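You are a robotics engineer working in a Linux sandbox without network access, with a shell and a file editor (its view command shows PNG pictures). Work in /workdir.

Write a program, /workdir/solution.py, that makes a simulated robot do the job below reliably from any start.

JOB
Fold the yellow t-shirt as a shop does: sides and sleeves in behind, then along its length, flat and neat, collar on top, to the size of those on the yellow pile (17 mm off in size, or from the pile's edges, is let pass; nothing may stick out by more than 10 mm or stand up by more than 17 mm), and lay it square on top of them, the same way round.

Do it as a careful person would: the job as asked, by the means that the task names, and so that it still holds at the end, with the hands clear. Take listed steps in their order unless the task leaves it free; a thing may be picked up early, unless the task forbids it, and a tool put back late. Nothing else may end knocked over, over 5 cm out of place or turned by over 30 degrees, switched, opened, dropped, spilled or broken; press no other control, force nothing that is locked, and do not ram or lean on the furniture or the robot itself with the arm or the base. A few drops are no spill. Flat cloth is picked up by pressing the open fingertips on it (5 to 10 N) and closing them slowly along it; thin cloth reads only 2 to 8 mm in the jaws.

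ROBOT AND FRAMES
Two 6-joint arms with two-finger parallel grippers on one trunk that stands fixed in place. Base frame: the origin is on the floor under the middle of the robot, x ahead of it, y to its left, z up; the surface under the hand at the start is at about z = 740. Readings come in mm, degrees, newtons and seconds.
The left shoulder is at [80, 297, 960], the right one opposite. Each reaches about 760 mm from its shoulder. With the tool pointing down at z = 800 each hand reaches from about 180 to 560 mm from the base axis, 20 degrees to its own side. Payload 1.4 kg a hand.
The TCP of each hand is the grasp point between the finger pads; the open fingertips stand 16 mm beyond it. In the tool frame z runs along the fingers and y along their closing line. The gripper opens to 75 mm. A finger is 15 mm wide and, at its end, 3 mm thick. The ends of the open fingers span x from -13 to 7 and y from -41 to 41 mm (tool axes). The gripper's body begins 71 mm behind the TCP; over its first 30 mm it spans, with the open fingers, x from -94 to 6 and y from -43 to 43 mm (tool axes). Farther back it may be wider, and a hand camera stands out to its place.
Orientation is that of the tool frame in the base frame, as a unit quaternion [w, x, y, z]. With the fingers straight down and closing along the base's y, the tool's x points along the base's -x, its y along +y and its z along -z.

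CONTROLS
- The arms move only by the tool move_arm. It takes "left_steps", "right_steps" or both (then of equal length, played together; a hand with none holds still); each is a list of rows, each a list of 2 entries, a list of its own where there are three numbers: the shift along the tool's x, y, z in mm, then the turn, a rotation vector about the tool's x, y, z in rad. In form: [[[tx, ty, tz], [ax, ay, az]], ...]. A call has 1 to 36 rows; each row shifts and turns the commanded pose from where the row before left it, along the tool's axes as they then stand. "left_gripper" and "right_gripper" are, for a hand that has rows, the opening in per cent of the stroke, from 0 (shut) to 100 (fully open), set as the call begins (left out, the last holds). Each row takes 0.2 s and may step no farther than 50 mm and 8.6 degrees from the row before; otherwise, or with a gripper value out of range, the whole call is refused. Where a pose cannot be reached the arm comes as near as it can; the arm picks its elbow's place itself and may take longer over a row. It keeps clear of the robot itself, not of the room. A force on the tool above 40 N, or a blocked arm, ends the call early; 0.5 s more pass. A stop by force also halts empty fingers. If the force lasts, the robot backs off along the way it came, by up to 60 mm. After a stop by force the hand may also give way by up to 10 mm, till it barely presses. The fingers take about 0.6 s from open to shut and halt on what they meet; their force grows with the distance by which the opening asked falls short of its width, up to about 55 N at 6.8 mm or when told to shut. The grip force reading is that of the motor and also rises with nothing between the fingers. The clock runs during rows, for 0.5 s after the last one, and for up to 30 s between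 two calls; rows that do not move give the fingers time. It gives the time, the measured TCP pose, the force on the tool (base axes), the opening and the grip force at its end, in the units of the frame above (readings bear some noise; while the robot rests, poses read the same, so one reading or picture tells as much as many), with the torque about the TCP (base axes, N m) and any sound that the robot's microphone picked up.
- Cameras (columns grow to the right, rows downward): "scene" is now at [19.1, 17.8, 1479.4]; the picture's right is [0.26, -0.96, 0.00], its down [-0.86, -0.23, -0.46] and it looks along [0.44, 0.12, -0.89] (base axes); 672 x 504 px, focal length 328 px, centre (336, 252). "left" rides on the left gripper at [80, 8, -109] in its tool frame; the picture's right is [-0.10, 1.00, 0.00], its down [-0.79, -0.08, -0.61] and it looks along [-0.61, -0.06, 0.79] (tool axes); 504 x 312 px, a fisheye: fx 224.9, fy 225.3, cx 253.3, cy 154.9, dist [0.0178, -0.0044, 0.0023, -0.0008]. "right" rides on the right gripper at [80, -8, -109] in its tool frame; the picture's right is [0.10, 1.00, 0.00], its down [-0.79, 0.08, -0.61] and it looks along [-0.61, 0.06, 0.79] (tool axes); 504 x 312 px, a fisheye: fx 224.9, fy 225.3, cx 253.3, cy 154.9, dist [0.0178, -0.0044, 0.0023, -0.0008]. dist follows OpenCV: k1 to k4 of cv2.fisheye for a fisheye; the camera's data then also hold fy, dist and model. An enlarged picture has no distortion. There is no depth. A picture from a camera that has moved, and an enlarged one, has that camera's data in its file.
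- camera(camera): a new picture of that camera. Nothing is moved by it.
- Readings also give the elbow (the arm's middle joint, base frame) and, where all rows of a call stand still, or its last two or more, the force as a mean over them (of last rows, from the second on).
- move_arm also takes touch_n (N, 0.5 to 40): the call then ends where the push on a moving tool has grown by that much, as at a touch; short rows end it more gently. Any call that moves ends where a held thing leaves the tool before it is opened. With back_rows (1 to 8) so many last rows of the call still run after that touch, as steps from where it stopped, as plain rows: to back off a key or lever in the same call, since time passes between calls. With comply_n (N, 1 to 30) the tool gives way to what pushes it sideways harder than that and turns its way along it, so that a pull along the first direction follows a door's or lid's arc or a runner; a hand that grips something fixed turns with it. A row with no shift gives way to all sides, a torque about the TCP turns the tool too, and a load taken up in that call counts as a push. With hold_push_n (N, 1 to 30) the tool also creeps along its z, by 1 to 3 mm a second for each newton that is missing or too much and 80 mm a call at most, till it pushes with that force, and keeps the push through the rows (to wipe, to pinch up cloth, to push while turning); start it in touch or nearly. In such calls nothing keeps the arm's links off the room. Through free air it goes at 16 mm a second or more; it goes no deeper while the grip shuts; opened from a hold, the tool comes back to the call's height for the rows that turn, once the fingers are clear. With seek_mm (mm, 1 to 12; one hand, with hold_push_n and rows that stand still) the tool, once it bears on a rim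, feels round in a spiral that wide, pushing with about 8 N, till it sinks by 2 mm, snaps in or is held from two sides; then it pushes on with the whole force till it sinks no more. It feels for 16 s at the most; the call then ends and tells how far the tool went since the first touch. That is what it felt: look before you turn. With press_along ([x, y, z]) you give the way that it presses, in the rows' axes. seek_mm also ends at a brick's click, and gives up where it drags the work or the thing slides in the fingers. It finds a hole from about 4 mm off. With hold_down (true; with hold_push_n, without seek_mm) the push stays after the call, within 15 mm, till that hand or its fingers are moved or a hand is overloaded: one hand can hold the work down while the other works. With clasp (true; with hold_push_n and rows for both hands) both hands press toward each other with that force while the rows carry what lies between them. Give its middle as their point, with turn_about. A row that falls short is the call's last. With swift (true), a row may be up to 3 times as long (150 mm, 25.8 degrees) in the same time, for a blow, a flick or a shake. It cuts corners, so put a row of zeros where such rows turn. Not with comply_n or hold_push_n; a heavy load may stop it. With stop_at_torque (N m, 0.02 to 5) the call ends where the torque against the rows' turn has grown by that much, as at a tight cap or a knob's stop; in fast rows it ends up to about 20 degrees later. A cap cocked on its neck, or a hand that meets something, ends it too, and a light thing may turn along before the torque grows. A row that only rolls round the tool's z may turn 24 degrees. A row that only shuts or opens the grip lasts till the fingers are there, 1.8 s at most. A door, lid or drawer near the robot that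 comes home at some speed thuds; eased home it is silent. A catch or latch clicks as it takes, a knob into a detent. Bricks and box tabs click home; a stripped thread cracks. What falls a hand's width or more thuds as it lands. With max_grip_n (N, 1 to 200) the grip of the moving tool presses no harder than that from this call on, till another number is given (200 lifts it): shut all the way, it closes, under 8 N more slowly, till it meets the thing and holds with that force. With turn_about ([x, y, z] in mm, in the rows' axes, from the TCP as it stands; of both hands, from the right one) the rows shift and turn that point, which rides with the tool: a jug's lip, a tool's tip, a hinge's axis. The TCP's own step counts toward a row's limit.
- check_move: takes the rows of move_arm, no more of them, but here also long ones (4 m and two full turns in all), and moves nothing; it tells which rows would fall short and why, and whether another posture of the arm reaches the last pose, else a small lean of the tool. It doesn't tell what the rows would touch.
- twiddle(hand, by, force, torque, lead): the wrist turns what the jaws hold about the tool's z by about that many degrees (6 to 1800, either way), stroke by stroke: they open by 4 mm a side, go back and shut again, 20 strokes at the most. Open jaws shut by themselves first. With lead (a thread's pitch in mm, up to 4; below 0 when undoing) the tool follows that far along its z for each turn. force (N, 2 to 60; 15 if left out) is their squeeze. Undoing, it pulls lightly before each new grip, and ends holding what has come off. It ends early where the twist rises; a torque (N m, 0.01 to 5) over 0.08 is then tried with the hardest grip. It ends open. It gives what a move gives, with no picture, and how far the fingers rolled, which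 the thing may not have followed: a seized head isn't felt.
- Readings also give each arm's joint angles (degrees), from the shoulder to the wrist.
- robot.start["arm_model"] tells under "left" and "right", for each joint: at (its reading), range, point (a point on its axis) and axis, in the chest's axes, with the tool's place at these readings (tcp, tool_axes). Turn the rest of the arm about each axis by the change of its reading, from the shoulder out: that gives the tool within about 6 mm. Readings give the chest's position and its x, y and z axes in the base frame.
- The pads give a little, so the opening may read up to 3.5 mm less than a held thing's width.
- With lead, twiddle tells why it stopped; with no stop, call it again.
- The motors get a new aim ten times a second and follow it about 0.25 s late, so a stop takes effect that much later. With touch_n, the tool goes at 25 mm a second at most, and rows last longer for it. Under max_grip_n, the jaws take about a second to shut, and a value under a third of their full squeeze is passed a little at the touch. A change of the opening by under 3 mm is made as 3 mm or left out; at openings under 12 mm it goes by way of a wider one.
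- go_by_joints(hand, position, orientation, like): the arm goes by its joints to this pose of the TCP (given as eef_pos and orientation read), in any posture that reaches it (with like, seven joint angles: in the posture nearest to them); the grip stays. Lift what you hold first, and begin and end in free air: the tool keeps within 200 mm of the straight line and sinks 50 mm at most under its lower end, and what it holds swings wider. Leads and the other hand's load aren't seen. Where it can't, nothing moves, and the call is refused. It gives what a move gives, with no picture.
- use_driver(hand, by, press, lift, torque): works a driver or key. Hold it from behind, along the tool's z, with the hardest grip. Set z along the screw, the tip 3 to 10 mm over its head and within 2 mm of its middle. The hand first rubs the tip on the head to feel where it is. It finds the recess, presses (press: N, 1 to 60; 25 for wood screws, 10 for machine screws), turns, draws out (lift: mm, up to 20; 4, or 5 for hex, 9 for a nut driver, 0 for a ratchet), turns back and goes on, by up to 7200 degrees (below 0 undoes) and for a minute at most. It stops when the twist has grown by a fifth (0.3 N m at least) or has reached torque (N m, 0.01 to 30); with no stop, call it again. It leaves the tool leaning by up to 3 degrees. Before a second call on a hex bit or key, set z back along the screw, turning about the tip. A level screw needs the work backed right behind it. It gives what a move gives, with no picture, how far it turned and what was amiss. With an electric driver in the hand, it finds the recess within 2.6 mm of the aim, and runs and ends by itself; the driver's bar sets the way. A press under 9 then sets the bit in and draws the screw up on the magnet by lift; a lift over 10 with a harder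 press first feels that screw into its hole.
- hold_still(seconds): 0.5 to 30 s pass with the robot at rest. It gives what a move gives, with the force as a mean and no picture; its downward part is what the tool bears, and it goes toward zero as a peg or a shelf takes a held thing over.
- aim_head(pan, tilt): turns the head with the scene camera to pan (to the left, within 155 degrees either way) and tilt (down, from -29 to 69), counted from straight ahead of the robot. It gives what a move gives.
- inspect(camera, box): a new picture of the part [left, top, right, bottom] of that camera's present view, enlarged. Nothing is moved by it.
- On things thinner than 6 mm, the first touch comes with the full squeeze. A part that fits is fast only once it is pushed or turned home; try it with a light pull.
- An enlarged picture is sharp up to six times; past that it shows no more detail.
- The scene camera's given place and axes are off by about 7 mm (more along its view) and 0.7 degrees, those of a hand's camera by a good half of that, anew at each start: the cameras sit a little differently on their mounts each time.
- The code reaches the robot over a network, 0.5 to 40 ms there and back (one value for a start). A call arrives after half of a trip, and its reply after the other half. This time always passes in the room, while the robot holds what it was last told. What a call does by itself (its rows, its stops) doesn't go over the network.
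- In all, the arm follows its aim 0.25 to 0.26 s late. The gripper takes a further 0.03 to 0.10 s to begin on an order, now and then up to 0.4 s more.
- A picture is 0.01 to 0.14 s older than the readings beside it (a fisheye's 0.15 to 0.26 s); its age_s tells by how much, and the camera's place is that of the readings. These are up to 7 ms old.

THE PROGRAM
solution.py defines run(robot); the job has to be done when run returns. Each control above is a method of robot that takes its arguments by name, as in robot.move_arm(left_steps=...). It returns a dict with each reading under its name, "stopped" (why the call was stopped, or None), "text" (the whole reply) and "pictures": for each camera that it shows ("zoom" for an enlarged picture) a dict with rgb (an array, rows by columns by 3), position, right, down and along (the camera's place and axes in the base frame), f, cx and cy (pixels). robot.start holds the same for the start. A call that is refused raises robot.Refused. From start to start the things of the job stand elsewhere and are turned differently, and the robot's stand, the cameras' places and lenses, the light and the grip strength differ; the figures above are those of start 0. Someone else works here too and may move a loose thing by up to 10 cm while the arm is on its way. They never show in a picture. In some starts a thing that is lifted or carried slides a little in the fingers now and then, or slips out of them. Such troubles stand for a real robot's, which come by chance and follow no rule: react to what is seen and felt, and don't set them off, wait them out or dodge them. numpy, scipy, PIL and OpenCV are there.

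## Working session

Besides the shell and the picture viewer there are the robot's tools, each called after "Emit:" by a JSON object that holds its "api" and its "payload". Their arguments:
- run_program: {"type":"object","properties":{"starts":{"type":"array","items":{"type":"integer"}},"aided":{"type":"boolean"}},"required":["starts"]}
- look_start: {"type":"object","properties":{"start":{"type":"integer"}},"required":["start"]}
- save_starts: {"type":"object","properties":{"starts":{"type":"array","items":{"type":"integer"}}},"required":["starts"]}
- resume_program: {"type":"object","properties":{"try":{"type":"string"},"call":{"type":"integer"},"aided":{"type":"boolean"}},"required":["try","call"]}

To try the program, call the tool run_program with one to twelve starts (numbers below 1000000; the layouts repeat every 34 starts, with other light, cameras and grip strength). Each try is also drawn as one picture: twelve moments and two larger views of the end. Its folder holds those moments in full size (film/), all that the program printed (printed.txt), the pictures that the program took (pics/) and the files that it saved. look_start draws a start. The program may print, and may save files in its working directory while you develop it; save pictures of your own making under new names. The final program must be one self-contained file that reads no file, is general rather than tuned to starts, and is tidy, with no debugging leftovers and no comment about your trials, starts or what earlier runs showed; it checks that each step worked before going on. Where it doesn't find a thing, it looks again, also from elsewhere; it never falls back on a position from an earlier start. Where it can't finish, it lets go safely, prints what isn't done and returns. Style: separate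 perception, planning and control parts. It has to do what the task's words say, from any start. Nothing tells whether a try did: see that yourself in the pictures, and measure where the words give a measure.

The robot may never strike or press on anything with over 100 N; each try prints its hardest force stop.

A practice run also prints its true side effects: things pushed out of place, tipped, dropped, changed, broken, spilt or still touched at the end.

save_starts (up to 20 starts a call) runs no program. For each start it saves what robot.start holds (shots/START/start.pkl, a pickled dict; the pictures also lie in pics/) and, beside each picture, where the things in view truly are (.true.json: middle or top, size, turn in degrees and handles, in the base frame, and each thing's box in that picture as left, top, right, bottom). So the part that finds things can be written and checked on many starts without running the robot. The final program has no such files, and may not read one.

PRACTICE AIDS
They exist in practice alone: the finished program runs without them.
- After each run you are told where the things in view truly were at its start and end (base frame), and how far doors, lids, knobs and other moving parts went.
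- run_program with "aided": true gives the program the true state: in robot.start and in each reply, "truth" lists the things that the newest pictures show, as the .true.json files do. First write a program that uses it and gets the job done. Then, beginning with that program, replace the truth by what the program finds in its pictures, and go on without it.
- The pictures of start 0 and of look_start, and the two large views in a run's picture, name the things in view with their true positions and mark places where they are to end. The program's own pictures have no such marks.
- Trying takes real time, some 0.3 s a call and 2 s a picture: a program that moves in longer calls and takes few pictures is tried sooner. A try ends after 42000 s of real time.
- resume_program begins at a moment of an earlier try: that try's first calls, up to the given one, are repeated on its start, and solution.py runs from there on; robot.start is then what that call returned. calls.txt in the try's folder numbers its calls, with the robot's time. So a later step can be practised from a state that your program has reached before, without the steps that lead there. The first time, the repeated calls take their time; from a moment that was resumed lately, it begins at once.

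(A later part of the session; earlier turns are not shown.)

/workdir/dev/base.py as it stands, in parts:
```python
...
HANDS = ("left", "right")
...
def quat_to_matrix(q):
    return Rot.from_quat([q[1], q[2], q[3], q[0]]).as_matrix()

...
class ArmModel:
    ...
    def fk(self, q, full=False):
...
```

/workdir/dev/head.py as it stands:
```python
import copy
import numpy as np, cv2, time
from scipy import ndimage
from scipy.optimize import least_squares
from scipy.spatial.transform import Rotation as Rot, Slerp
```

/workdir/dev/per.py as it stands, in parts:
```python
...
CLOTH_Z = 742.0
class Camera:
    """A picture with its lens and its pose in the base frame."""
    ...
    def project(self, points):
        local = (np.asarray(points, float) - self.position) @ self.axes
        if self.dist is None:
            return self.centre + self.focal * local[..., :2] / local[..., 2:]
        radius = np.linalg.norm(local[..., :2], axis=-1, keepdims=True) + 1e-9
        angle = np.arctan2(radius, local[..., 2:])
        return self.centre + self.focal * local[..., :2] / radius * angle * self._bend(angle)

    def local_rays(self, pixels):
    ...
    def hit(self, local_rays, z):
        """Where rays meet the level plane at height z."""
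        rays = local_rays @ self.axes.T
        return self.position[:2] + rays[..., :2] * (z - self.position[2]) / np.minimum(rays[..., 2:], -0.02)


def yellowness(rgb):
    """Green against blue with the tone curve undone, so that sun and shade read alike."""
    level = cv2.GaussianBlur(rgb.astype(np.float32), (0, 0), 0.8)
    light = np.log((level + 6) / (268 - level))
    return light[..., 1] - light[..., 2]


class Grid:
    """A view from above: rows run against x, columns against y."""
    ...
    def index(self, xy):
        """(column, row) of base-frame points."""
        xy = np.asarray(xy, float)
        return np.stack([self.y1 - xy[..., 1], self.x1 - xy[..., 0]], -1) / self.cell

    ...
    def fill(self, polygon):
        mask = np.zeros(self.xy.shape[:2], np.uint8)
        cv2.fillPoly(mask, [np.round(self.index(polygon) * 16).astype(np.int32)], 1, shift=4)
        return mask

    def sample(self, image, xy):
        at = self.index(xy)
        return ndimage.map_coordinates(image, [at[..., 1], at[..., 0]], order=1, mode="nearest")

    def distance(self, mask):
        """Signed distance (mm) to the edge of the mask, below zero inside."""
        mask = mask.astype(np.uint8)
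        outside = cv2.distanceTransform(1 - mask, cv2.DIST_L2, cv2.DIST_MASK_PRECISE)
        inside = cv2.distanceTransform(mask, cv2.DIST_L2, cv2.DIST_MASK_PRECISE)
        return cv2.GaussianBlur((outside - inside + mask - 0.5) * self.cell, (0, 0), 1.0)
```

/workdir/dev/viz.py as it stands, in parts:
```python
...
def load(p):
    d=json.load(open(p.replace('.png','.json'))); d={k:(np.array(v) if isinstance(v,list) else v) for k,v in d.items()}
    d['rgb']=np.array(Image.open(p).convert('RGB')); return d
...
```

```bash
cd /workdir/dev; cat >> per.py <<'EOF'


def direction(degrees):
    return np.array([np.cos(np.radians(degrees)), np.sin(np.radians(degrees))])


class Frame:
    """A place on the table: u runs from hem to collar, v to the left of that."""

    def __init__(self, origin, angle):
        self.origin, self.angle = np.array(origin, float), float(angle)
        self.u, self.v = direction(angle), direction(angle + 90)

    def at(self, u, v):
        return self.origin + np.multiply.outer(u, self.u) + np.multiply.outer(v, self.v)

    def local(self, xy):
        return (np.asarray(xy) - self.origin) @ np.array([self.u, self.v]).T


# Half the outline of the flat shirt, (u, v) in mm from the middle of the hem.
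HALF_OUTLINE = np.array([(0, 166), (262, 167), (264, 171), (253, 197), (254, 206), (334, 258), (342, 257),
                         (366, 218), (391, 172), (410, 128), (434, 65), (446, 54), (438, 42), (433, 22), (432, 0)], float)
OUTLINE = np.vstack([HALF_OUTLINE, HALF_OUTLINE[-2::-1] * (1, -1)])


def cloth_level(yellow, where):
    """The yellowness half way between the table's and the cloth's."""
    values = yellow[where]
    level = 0.8
    for _ in range(3):
        if (values > level).sum() < 50 or (values < level).sum() < 50:
            break
        level = (np.median(values[values > level]) + np.median(values[values < level])) / 2
    return float(np.clip(level, 0.55, 1.15))


def edge_rays(camera):
    """Rays (camera axes) to the places where cloth meets table, leaving out the dark robot."""
    yellow = yellowness(camera.rgb)
    bright = cv2.GaussianBlur(camera.rgb.max(2).astype(np.float32), (0, 0), 0.8)
    level = cloth_level(yellow, bright > 70)
    cloth = yellow > level
    if not (cloth & (bright > 70)).any():
        return np.zeros((0, 3))
    dark = bright < 0.5 * np.percentile(bright[cloth & (bright > 70)], 25)
    usable = ~ndimage.binary_dilation(dark, iterations=4)
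    pixels = []
    for axis, (a, b) in enumerate(((np.s_[:, :-1], np.s_[:, 1:]), (np.s_[:-1], np.s_[1:]))):
        rows, columns = np.nonzero((cloth[a] != cloth[b]) & usable[a])
        found = np.c_[columns, rows].astype(float)
        first, second = yellow[a][rows, columns], yellow[b][rows, columns]
        found[:, axis] += (level - first) / (second - first)
        pixels.append(found)
    return camera.local_rays(np.vstack(pixels))


def register(camera, grid, field, spread, pivot=None, z=CLOTH_Z):
    """Move the camera till the cloth edges that it sees lie on those of the distance field.

    Returns the moved camera and the table points of the edges that agree.
    """
    rays = edge_rays(camera)
    rays = rays[(rays @ camera.axes.T)[:, 2] < -0.15]
    rays = rays[np.abs(grid.sample(field, camera.hit(rays, z))) < 80]
    rays = rays[::max(1, len(rays) // 500)]
    change = np.zeros(6)
    if len(rays) < 30:
        return camera, np.zeros((0, 2))
    steps = np.diag([0.3] * 3 + [0.001] * 3)
    for width in (40, 30, 20, 14, 10, 7, 5, 4, 3, 2.5, 2, 2, 2):
        moved = camera.moved(change, pivot)
        points = moved.hit(rays, z)
        gap = grid.sample(field, points)
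        slope = np.array([(grid.sample(field, camera.moved(change + s, pivot).hit(rays, z)) - gap) / s.sum() for s in steps]).T
        noise = np.maximum(np.linalg.norm(slope[:, 3:], axis=1) / camera.focal[0], 1.0)
        weight = 1 / (1 + (gap / noise / width) ** 2) ** 2 / noise ** 2 / (2 * width ** 2)
        normal = slope.T @ (weight[:, None] * slope) + np.diag(1 / np.square(spread))
        change -= np.linalg.solve(normal, slope.T @ (weight * gap) + change / np.square(spread))
    moved = camera.moved(change, pivot)
    points = moved.hit(rays, z)
    return moved, points[np.abs(grid.sample(field, points)) < 2.5 * noise]
EOF
cat > t2.py <<'EOF'
exec(open('head.py').read()+open('per.py').read())
from viz import load,sheet
import json,pickle
np.set_printoptions(precision=1,suppress=True,linewidth=170)
def trueframe(t):
    t=[x for x in t if 'own_corners' in x][0]; c=np.array(t['own_corners'])[:,:2]; v=(c[0]-c[1])+(c[3]-c[2]); 
    return Frame(c[:2].mean(0),np.degrees(np.arctan2(v[1],v[0]))-90)
if __name__=='__main__':
    G=Grid(); C=[];res=[]
    for s in range(34):
        F=trueframe(json.load(open(f'../shots/{s}/pics/000_scene.true.json'))['things'])
        fld=G.distance(G.fill(F.at(*OUTLINE.T)))
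        c=Camera(load(f'../shots/{s}/pics/000_scene.png'))
        m,pts=register(c,G,fld,[8,8,15,.012,.012,.012])
        C.append(np.r_[(m.position-c.position)@c.axes,np.degrees(Rot.from_matrix(c.axes.T@m.axes).as_rotvec()),len(pts),c.hit(m.local_rays(m.project(np.r_[F.at(220,0),742])),742)-F.at(220,0)])
        res.append(np.c_[F.local(pts),G.sample(fld,pts)])
    C=np.array(C);print(C.mean(0),C.std(0),C[:,6].min());print(C[0])
    res=np.vstack(res); res[:,1]=abs(res[:,1])
    H=np.vstack([[0,0],HALF_OUTLINE])
    for a,b in zip(H[:-1],H[1:]):
        k=np.linalg.norm(res[:,:2]-(a+b)/2,axis=1)<max(5,np.linalg.norm(a-b)/2.3); print(a,b,k.sum(),np.median(res[k,2]).round(1),end=' | ')
EOF
python3 t2.py
```

```text
[ -0.4  -4.8  -7.9  -0.4  -0.   -0.1 430.3  -0.4  -0.2] [ 3.7  4.  10.4  0.3  0.3  0.4 72.7  6.3  6.8] 274.0
[  1.7  -9.3 -19.8  -0.2  -0.4   0.5 440.   -7.5  -7.2]
[0. 0.] [  0. 166.] 3982 0.1 | [  0. 166.] [262. 167.] 4749 -0.4 | [262. 167.] [264. 171.] 66 0.0 | [264. 171.] [253. 197.] 227 -1.0 | [253. 197.] [254. 206.] 91 -0.2 | [254. 206.] [334. 258.] 611 0.4 | [334. 258.] [342. 257.] 45 -0.2 | [342. 257.] [366. 218.] 187 0.5 | [366. 218.] [391. 172.] 253 0.4 | [391. 172.] [410. 128.] 414 0.6 | [410. 128.] [434.  65.] 925 1.0 | [434.  65.] [446.  54.] 310 0.3 | [446.  54.] [438.  42.] 286 -0.3 | [438.  42.] [433.  22.] 379 -0.2 | [433.  22.] [432.   0.] 410 -0.5 | 
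```

```bash
cd /workdir/dev; python3 - <<'EOF'
s=open('per.py').read()
a=s.index('HALF_OUTLINE = np.array');b=s.index('OUTLINE = np.vstack')
s=s[:a]+'''HALF_OUTLINE = np.array([(0, 164.5), (259, 165), (261, 169), (251, 195), (252, 204), (330, 256), (339, 255),
                         (363, 216), (388, 170), (406, 127), (430, 65), (442, 53), (433, 42), (428, 22), (427, 0)])
'''+s[b:]
open('per.py','w').write(s)
EOF
cat > t3.py <<'EOF'
from t2 import *
from base import ArmModel,quat_to_matrix,HANDS
G=Grid(); OUT={}
for s in (0,1,2,3,4,6,7,8):
    D,pics,st=pickle.load(open(f'../runs/007_start{s}/data.pkl','rb'))
    F=trueframe(st['truth']); fld=G.distance(G.fill(F.at(*OUTLINE.T)))
    for h in HANDS:
        E=[]
        for i,hh,p in pics:
            if hh!=h: continue
            r=D[i]['r']; tcp=np.array(r[h+'_eef_pos']); c=Camera(p); R=quat_to_matrix(r[h+'_orientation'])
            m,pts=register(c,G,fld,[10,10,10,.07,.07,.07],pivot=tcp)
            dR=m.axes@c.axes.T; dp=m.position+dR@(tcp-c.position)-tcp
            if len(pts)>200 and min(np.linalg.svd(pts-pts.mean(0))[1])/np.sqrt(len(pts))>50:
                E.append(np.r_[dp,np.degrees(Rot.from_matrix(dR).as_rotvec()),np.array(r[h+'_joint angles'])[ArmModel.USED],tcp,len(pts),i])
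        E=np.array(E); OUT[s,h]=(ArmModel(st,h),E)
        print(s,h[0],len(E),'mean',E[:,:6].mean(0),'sd',E[:,:6].std(0))
pickle.dump(OUT,open('/tmp/t3.pkl','wb'))
print(OUT[2,'left'][1][:,:15])
EOF
time python3 t3.py
```

```text
0 l 20 mean [-1.1  1.9  2.6  0.6  1.   0.8] sd [3.6 2.2 1.5 0.4 0.4 0.5]
0 r 18 mean [ 1.5  3.1 -6.1 -1.7 -1.5  2. ] sd [1.5 2.  2.4 0.3 0.3 0.5]
1 l 20 mean [ 3.6  1.3 -0.1  1.5  0.7 -1.9] sd [2.8 2.9 2.  0.6 0.5 0.5]
1 r 17 mean [-1.2 -0.7  3.5  1.1  1.2 -3. ] sd [2.8 2.2 2.6 0.8 0.3 0.4]
2 l 20 mean [ 0.7  0.2 -1.9  0.3  1.2  2. ] sd [1.8 1.9 2.  0.5 0.4 0.3]
2 r 19 mean [-9.3 -4.   4.6 -1.3  1.6  1. ] sd [2.9 4.1 4.7 0.4 0.3 0.3]
3 l 20 mean [  0.9   2.4 -10.6   0.6   2.4   0.7] sd [3.3 3.7 3.2 0.4 0.3 0.3]
3 r 17 mean [-2.4 -8.6 -7.4 -1.8  3.7  2.9] sd [3.3 3.7 4.1 1.  0.6 0.4]
4 l 18 mean [  7.4  -1.4 -10.6   2.9   3.2  -5.3] sd [3.8 2.6 2.6 1.6 1.1 0.8]
4 r 20 mean [ 0.7  0.5  4.8  1.7 -2.2 -1.9] sd [2.7 2.  3.1 0.8 0.6 0.3]
6 l 16 mean [ 3.3 -5.5 -5.3  2.8 -1.1  0.8] sd [2.5 3.  2.1 0.4 0.9 0.9]
6 r 22 mean [-1.2 -1.4 -1.6 -1.6  1.6 -1.1] sd [2.3 4.2 3.8 0.6 0.4 0.4]
7 l 19 mean [ 5.2  3.9 -5.8  0.1  4.6 -1.6] sd [2.6 4.9 3.6 0.9 0.3 0.2]
7 r 17 mean [-2.   6.3  2.8  2.  -4.4 -1.2] sd [5.3 3.1 5.8 0.8 1.2 0.4]
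8 l 22 mean [-3.5 -2.6 -2.6 -2.3  0.2 -0.2] sd [2.  2.3 2.5 0.4 0.5 0.6]
8 r 21 mean [ 2.5  2.7 -1.8 -1.9  0.5 -1. ] sd [1.9 3.7 2.3 0.4 0.4 0.6]
[[  2.1  -2.4  -0.4   0.2   1.4   1.7  -3.5  21.6 103.4  47.9  91.1  15.6 400.  312.3 870.1]
 [  0.8   2.4  -2.9   0.1   1.8   2.5  13.4  21.   94.2  28.6  82.9  15.6 508.  160.4 940.2]
 [  1.5  -0.8  -1.9  -0.1   1.2   1.9  -4.2   6.1 103.5  57.3  91.8  12.  371.  319.  952.9]
 [  0.7   2.3  -3.8  -0.5   1.8   1.6  13.5  46.8  62.2  36.6  98.   38.7 615.1 162.  898.1]
 [ -1.1   1.2  -1.1   0.5   0.5   2.5  23.1 -13.  149.8  11.6  98.6  14.9 306.2 209.9 853.3]
 [  1.3  -1.4  -3.3  -0.6   1.5   2.   -7.8  -1.8 122.7  30.2  78.2   5.5 390.8 306.8 921.8]
 [ -0.6   2.3  -2.8   0.3   1.1   2.2  11.   50.4  38.8  76.9  88.2  -3.2 533.4 205.5 948.2]
 [  0.3  -1.8  -1.9   0.3   1.4   1.5   7.3  49.9  62.9  53.6  92.   38.6 547.5 216.  847.5]
 [  2.2   1.8   1.5   1.5   1.4   1.9  12.8  18.4 107.1  54.9  90.8  -1.7 344.8 238.6 877.2]
 [  4.7   0.2  -1.7   0.2   1.6   1.6  -9.1  11.  108.2  57.8  91.   42.7 354.4 320.  910.1]
 [  1.2  -0.   -6.5  -0.6   1.6   2.4  -6.2   9.7 110.9  32.5  81.4 -16.2 436.1 327.9 913.9]
 [  1.9   2.6   3.2   1.3   0.5   1.8  24.6  18.6 103.1  58.4  88.9 -15.3 337.6 182.1 892.2]
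 [ -1.4  -0.3  -2.9   0.1   1.    1.9  16.5  15.8 116.5  15.9  92.4   4.1 447.4 188.9 866.3]
 [ -4.1  -2.1  -1.4   0.4   1.3   2.5   8.8  -7.8 141.3  12.1  84.   33.2 356.9 212.3 880.5]
 [  0.4  -1.9   0.6   0.5   1.    1.8  -4.1  10.1  98.6  66.8  90.   11.8 353.4 311.9 955.1]
 [  0.8   3.8  -2.8   0.4   1.    2.1  13.9  38.8  78.   63.8  89.6 -55.1 460.2 236.5 869. ]
 [ -0.   -1.5  -2.8  -0.    1.2   1.8   9.1  17.4 106.4  29.9  97.7  14.6 461.  246.9 891.5]
 [  3.5  -2.   -2.9   0.5   1.2   1.6   0.8  37.8  76.   66.1  89.    2.9 446.8 289.6 884.5]
 [  0.6   1.8  -2.5   0.1   1.1   2.2  12.7  14.3 100.3  43.1  93.4  11.2 435.2 216.7 929.6]
 [ -0.5  -0.9  -0.7   0.6   1.    1.8   3.1  17.3 104.8  48.6  88.9 -26.2 397.9 298.2 888.8]]
real	0m7.767s
user	0m14.677s
sys	0m0.236s
```

```bash
cd /workdir/dev; cat > t4.py <<'EOF'
from base import *
import pickle
np.set_printoptions(precision=1,suppress=True,linewidth=170)
OUT=pickle.load(open('/tmp/t3.pkl','rb')); f1=pickle.load(open('/tmp/fit1.pkl','rb'))
def skew(a): return np.array([[0,-a[2],a[1]],[a[2],0,-a[0]],[-a[1],a[0],0]])
for mode in ('q+mount','q+mount+back','q+mount+back+sag'):
    ALL=[];R_=[]
    for (s,h),(M,E) in OUT.items():
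        A=[];b=[]
        for e in E:
            q=np.radians(e[6:12]); p,R,P,W=M.fk(q,True); J=np.vstack([np.cross(W,p-P).T,W.T*180/np.pi])*np.pi/180
            cam=R@np.array([80,0,-109.])
            Mt=np.block([[R,skew(cam)@R*np.pi/180],[np.zeros((3,3)),R]])
            row=f1[s,h][1][int(e[16])]; fr=np.clip(np.degrees(row[2]-row[1])/[.33,1.42,1.2,1.95,1.22,1.5],-1,1)
            g=np.array([np.cross(W[j],(P[4]+p)/2-P[j])[2] for j in range(6)])/400
            A.append(np.c_[J,Mt,J*fr*('back' in mode),J*g*('sag' in mode)]);b.append(e[:6])
        w=np.tile([1/2,1/2,1/2,1/.3,1/.3,1/.3],len(A)); A=np.vstack(A);b=np.concatenate(b)
        pr=np.r_[[2.]*6,[3]*3,[.3]*3,[.3]*6,[1]*6]
        x=np.linalg.solve((A.T*w**2)@A+np.diag(pr**-2.),(A.T*w**2)@b); R_.append((b-A@x).reshape(-1,6)); ALL.append(x)
        if mode=='q+mount': print(s,h[0],x[:12])
    R_=np.vstack(R_); ALL=np.array(ALL); np.set_printoptions(precision=2)
    print(mode,'res',R_.std(0)); print(' mean',ALL.mean(0));print(' sd',ALL.std(0))
EOF
python3 t4.py
```

```text
0 l [ 0.2  0.8 -0.6  0.6  0.8  0.7 -0.5  1.3 -6.1  0.1  0.5 -0. ]
0 r [ 1.1  0.2  0.6 -1.6  1.9 -1.2  2.1  2.6  2.5 -0.2 -0.3 -0.1]
1 l [ 0.2  1.3 -0.9  0.8  0.3 -2.  -3.6 -0.  -2.9 -0.7 -0.3  0. ]
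1 r [-0.2  1.  -0.3  0.6 -0.7  3.  -2.2 -2.4 -7.3  0.2 -0.3  0.1]
2 l [-0.2  1.4 -1.1  0.8  0.3  1.7  0.2 -1.7 -2.6 -0.4  0.  -0. ]
2 r [ 0.4  0.8 -1.4  2.2  0.8 -0.8  6.9 -1.4 -6.8 -0.1  0.2  0. ]
3 l [-0.3  2.5 -1.5  1.6 -0.1  0.4 -0.6  0.6  0.9 -0.3 -0.  -0. ]
3 r [-0.3  2.4 -1.9  3.4 -0.1 -3.4 -2.7 -2.7 -0.2  0.5  0.1 -0. ]
4 l [  0.2   2.7  -2.2   2.8   0.7  -5.6 -10.1  -2.7   4.    0.1   0.5   0.2]
4 r [-0.1  0.1  1.  -2.6 -0.7  2.1  3.1 -1.6 -8.2  0.2 -1.1  0.1]
6 l [ 1.3  0.7  0.  -1.2  2.9  1.5 -0.1 -5.3  1.3 -0.6  0.   0.1]
6 r [ 0.6  2.  -1.5  1.3  2.   1.3  1.8 -0.4 -5.1 -0.4  0.2  0. ]
7 l [-0.8  3.4 -3.6  4.7 -1.  -2.2 -6.7  2.4  2.2  0.3 -0.  -0. ]
7 r [ 0.7 -2.6  4.9 -6.2 -1.7  2.1  0.7 -2.6 -4.6  1.4 -0.8  0.1]
8 l [-0.7  0.5  0.1 -0.4 -2.5  0.   3.9 -1.6 -1.2 -0.  -0.5  0. ]
8 r [ 1.1  1.  -0.6  0.6  2.5  1.5 -3.1  1.3 -1.2 -0.1 -0.1  0. ]
q+mount res [2.59 2.99 2.6  0.32 0.37 0.31]
 mean [ 0.2   1.14 -0.56  0.45  0.35 -0.07 -0.67 -0.89 -2.21 -0.   -0.12  0.03  0.    0.    0.    0.    0.    0.    0.    0.    0.    0.    0.    0.  ]
 sd [0.6  1.33 1.79 2.48 1.45 2.25 4.   2.08 3.72 0.48 0.41 0.07 0.   0.   0.   0.   0.   0.   0.   0.   0.   0.   0.   0.  ]
q+mount+back res [2.35 2.7  2.35 0.29 0.36 0.24]
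 mean [ 0.21  1.18 -0.6   0.49  0.33 -0.06 -0.63 -0.78 -2.25  0.01 -0.16  0.03 -0.19 -0.06 -0.05 -0.09 -0.13 -0.14  0.    0.    0.    0.    0.    0.  ]
 sd [0.61 1.35 1.83 2.6  1.46 2.24 4.05 2.13 3.85 0.48 0.37 0.06 0.09 0.12 0.24 0.09 0.1  0.06 0.   0.   0.   0.   0.   0.  ]
q+mount+back+sag res [2.23 2.69 2.17 0.28 0.33 0.24]
 mean [ 0.21  0.73 -1.23  0.54  0.29 -0.07 -1.06 -0.75 -1.44  0.01 -0.12  0.03 -0.19 -0.1  -0.07 -0.08 -0.13 -0.14  0.   -0.27 -1.03 -0.19 -0.01 -0.04]
 sd [0.61 1.61 1.77 2.62 1.48 2.23 3.78 2.21 3.69 0.49 0.34 0.07 0.09 0.05 0.24 0.1  0.1  0.06 0.   0.52 0.86 0.51 0.23 0.07]
```

```bash
cd /workdir/dev
python3 - <<'EOF'
exec(open('head.py').read()+open('per.py').read())
from viz import load,sheet
import pickle
from base import quat_to_matrix
np.set_printoptions(precision=1,suppress=True,linewidth=170)
T={'left':[],'right':[]};ims=[]
for s in range(34):
    d=pickle.load(open(f'../shots/{s}/start.pkl','rb'))
    for h in T:
        c=Camera(d['pictures'][h]); b=cv2.GaussianBlur(c.rgb.max(2).astype(np.float32),(0,0),.7); tips=[]
        for x0,x1 in ((165,225),(285,345)):
            w=b[100:165,x0:x1]; thr=(np.percentile(w,3)+np.percentile(w[:15],30))/2
            l,n=ndimage.label(w<thr); k=np.bincount(l[-1])[1:].argmax()+1; r,cc=np.nonzero(l==k); top=r<=r.min()+2
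            tips.append((cc[top].mean()+x0,r.min()+100))
        R=quat_to_matrix(d[h+'_orientation']); p=np.array(d[h+'_eef_pos'])
        rays=c.local_rays(np.array(tips))@c.axes.T@R; o=(c.position-p)@R
        P=o+rays*((16-o[2])/rays[:,2:]); T[h].append(np.r_[np.ravel(tips),P[:,:2].ravel()])
        if s in (0,22): ims.append(cv2.resize(c.rgb[100:200,150:360],None,fx=3,fy=3))
for h in T: a=np.array(T[h]); print(h,np.median(a,0),1.48*np.median(abs(a-np.median(a,0)),0),a.min(0)[:4],a.max(0)[:4], 'mid sd',((a[:,5]+a[:,7])/2).std(),'sep sd',(a[:,5]-a[:,7]).std())
EOF
```

```text
left [193.  134.  313.6 124.5   5.3 -39.9   4.5  40.7] [3.8 4.4 4.3 3.7 4.  3.2 3.6 3.4] [183.8 120.  303.7 116. ] [216.3 141.  323.2 133. ] mid sd 3.484871627871136 sep sd 4.678912690237846
right [191.1 122.  311.4 133.5   6.6 -41.    5.   39.1] [5.6 7.4 4.5 5.2 5.4 4.2 3.7 3.4] [165.7 100.  303.  127. ] [201.6 130.  324.5 142. ] mid sd 3.761336590526832 sep sd 5.458951771378069
```

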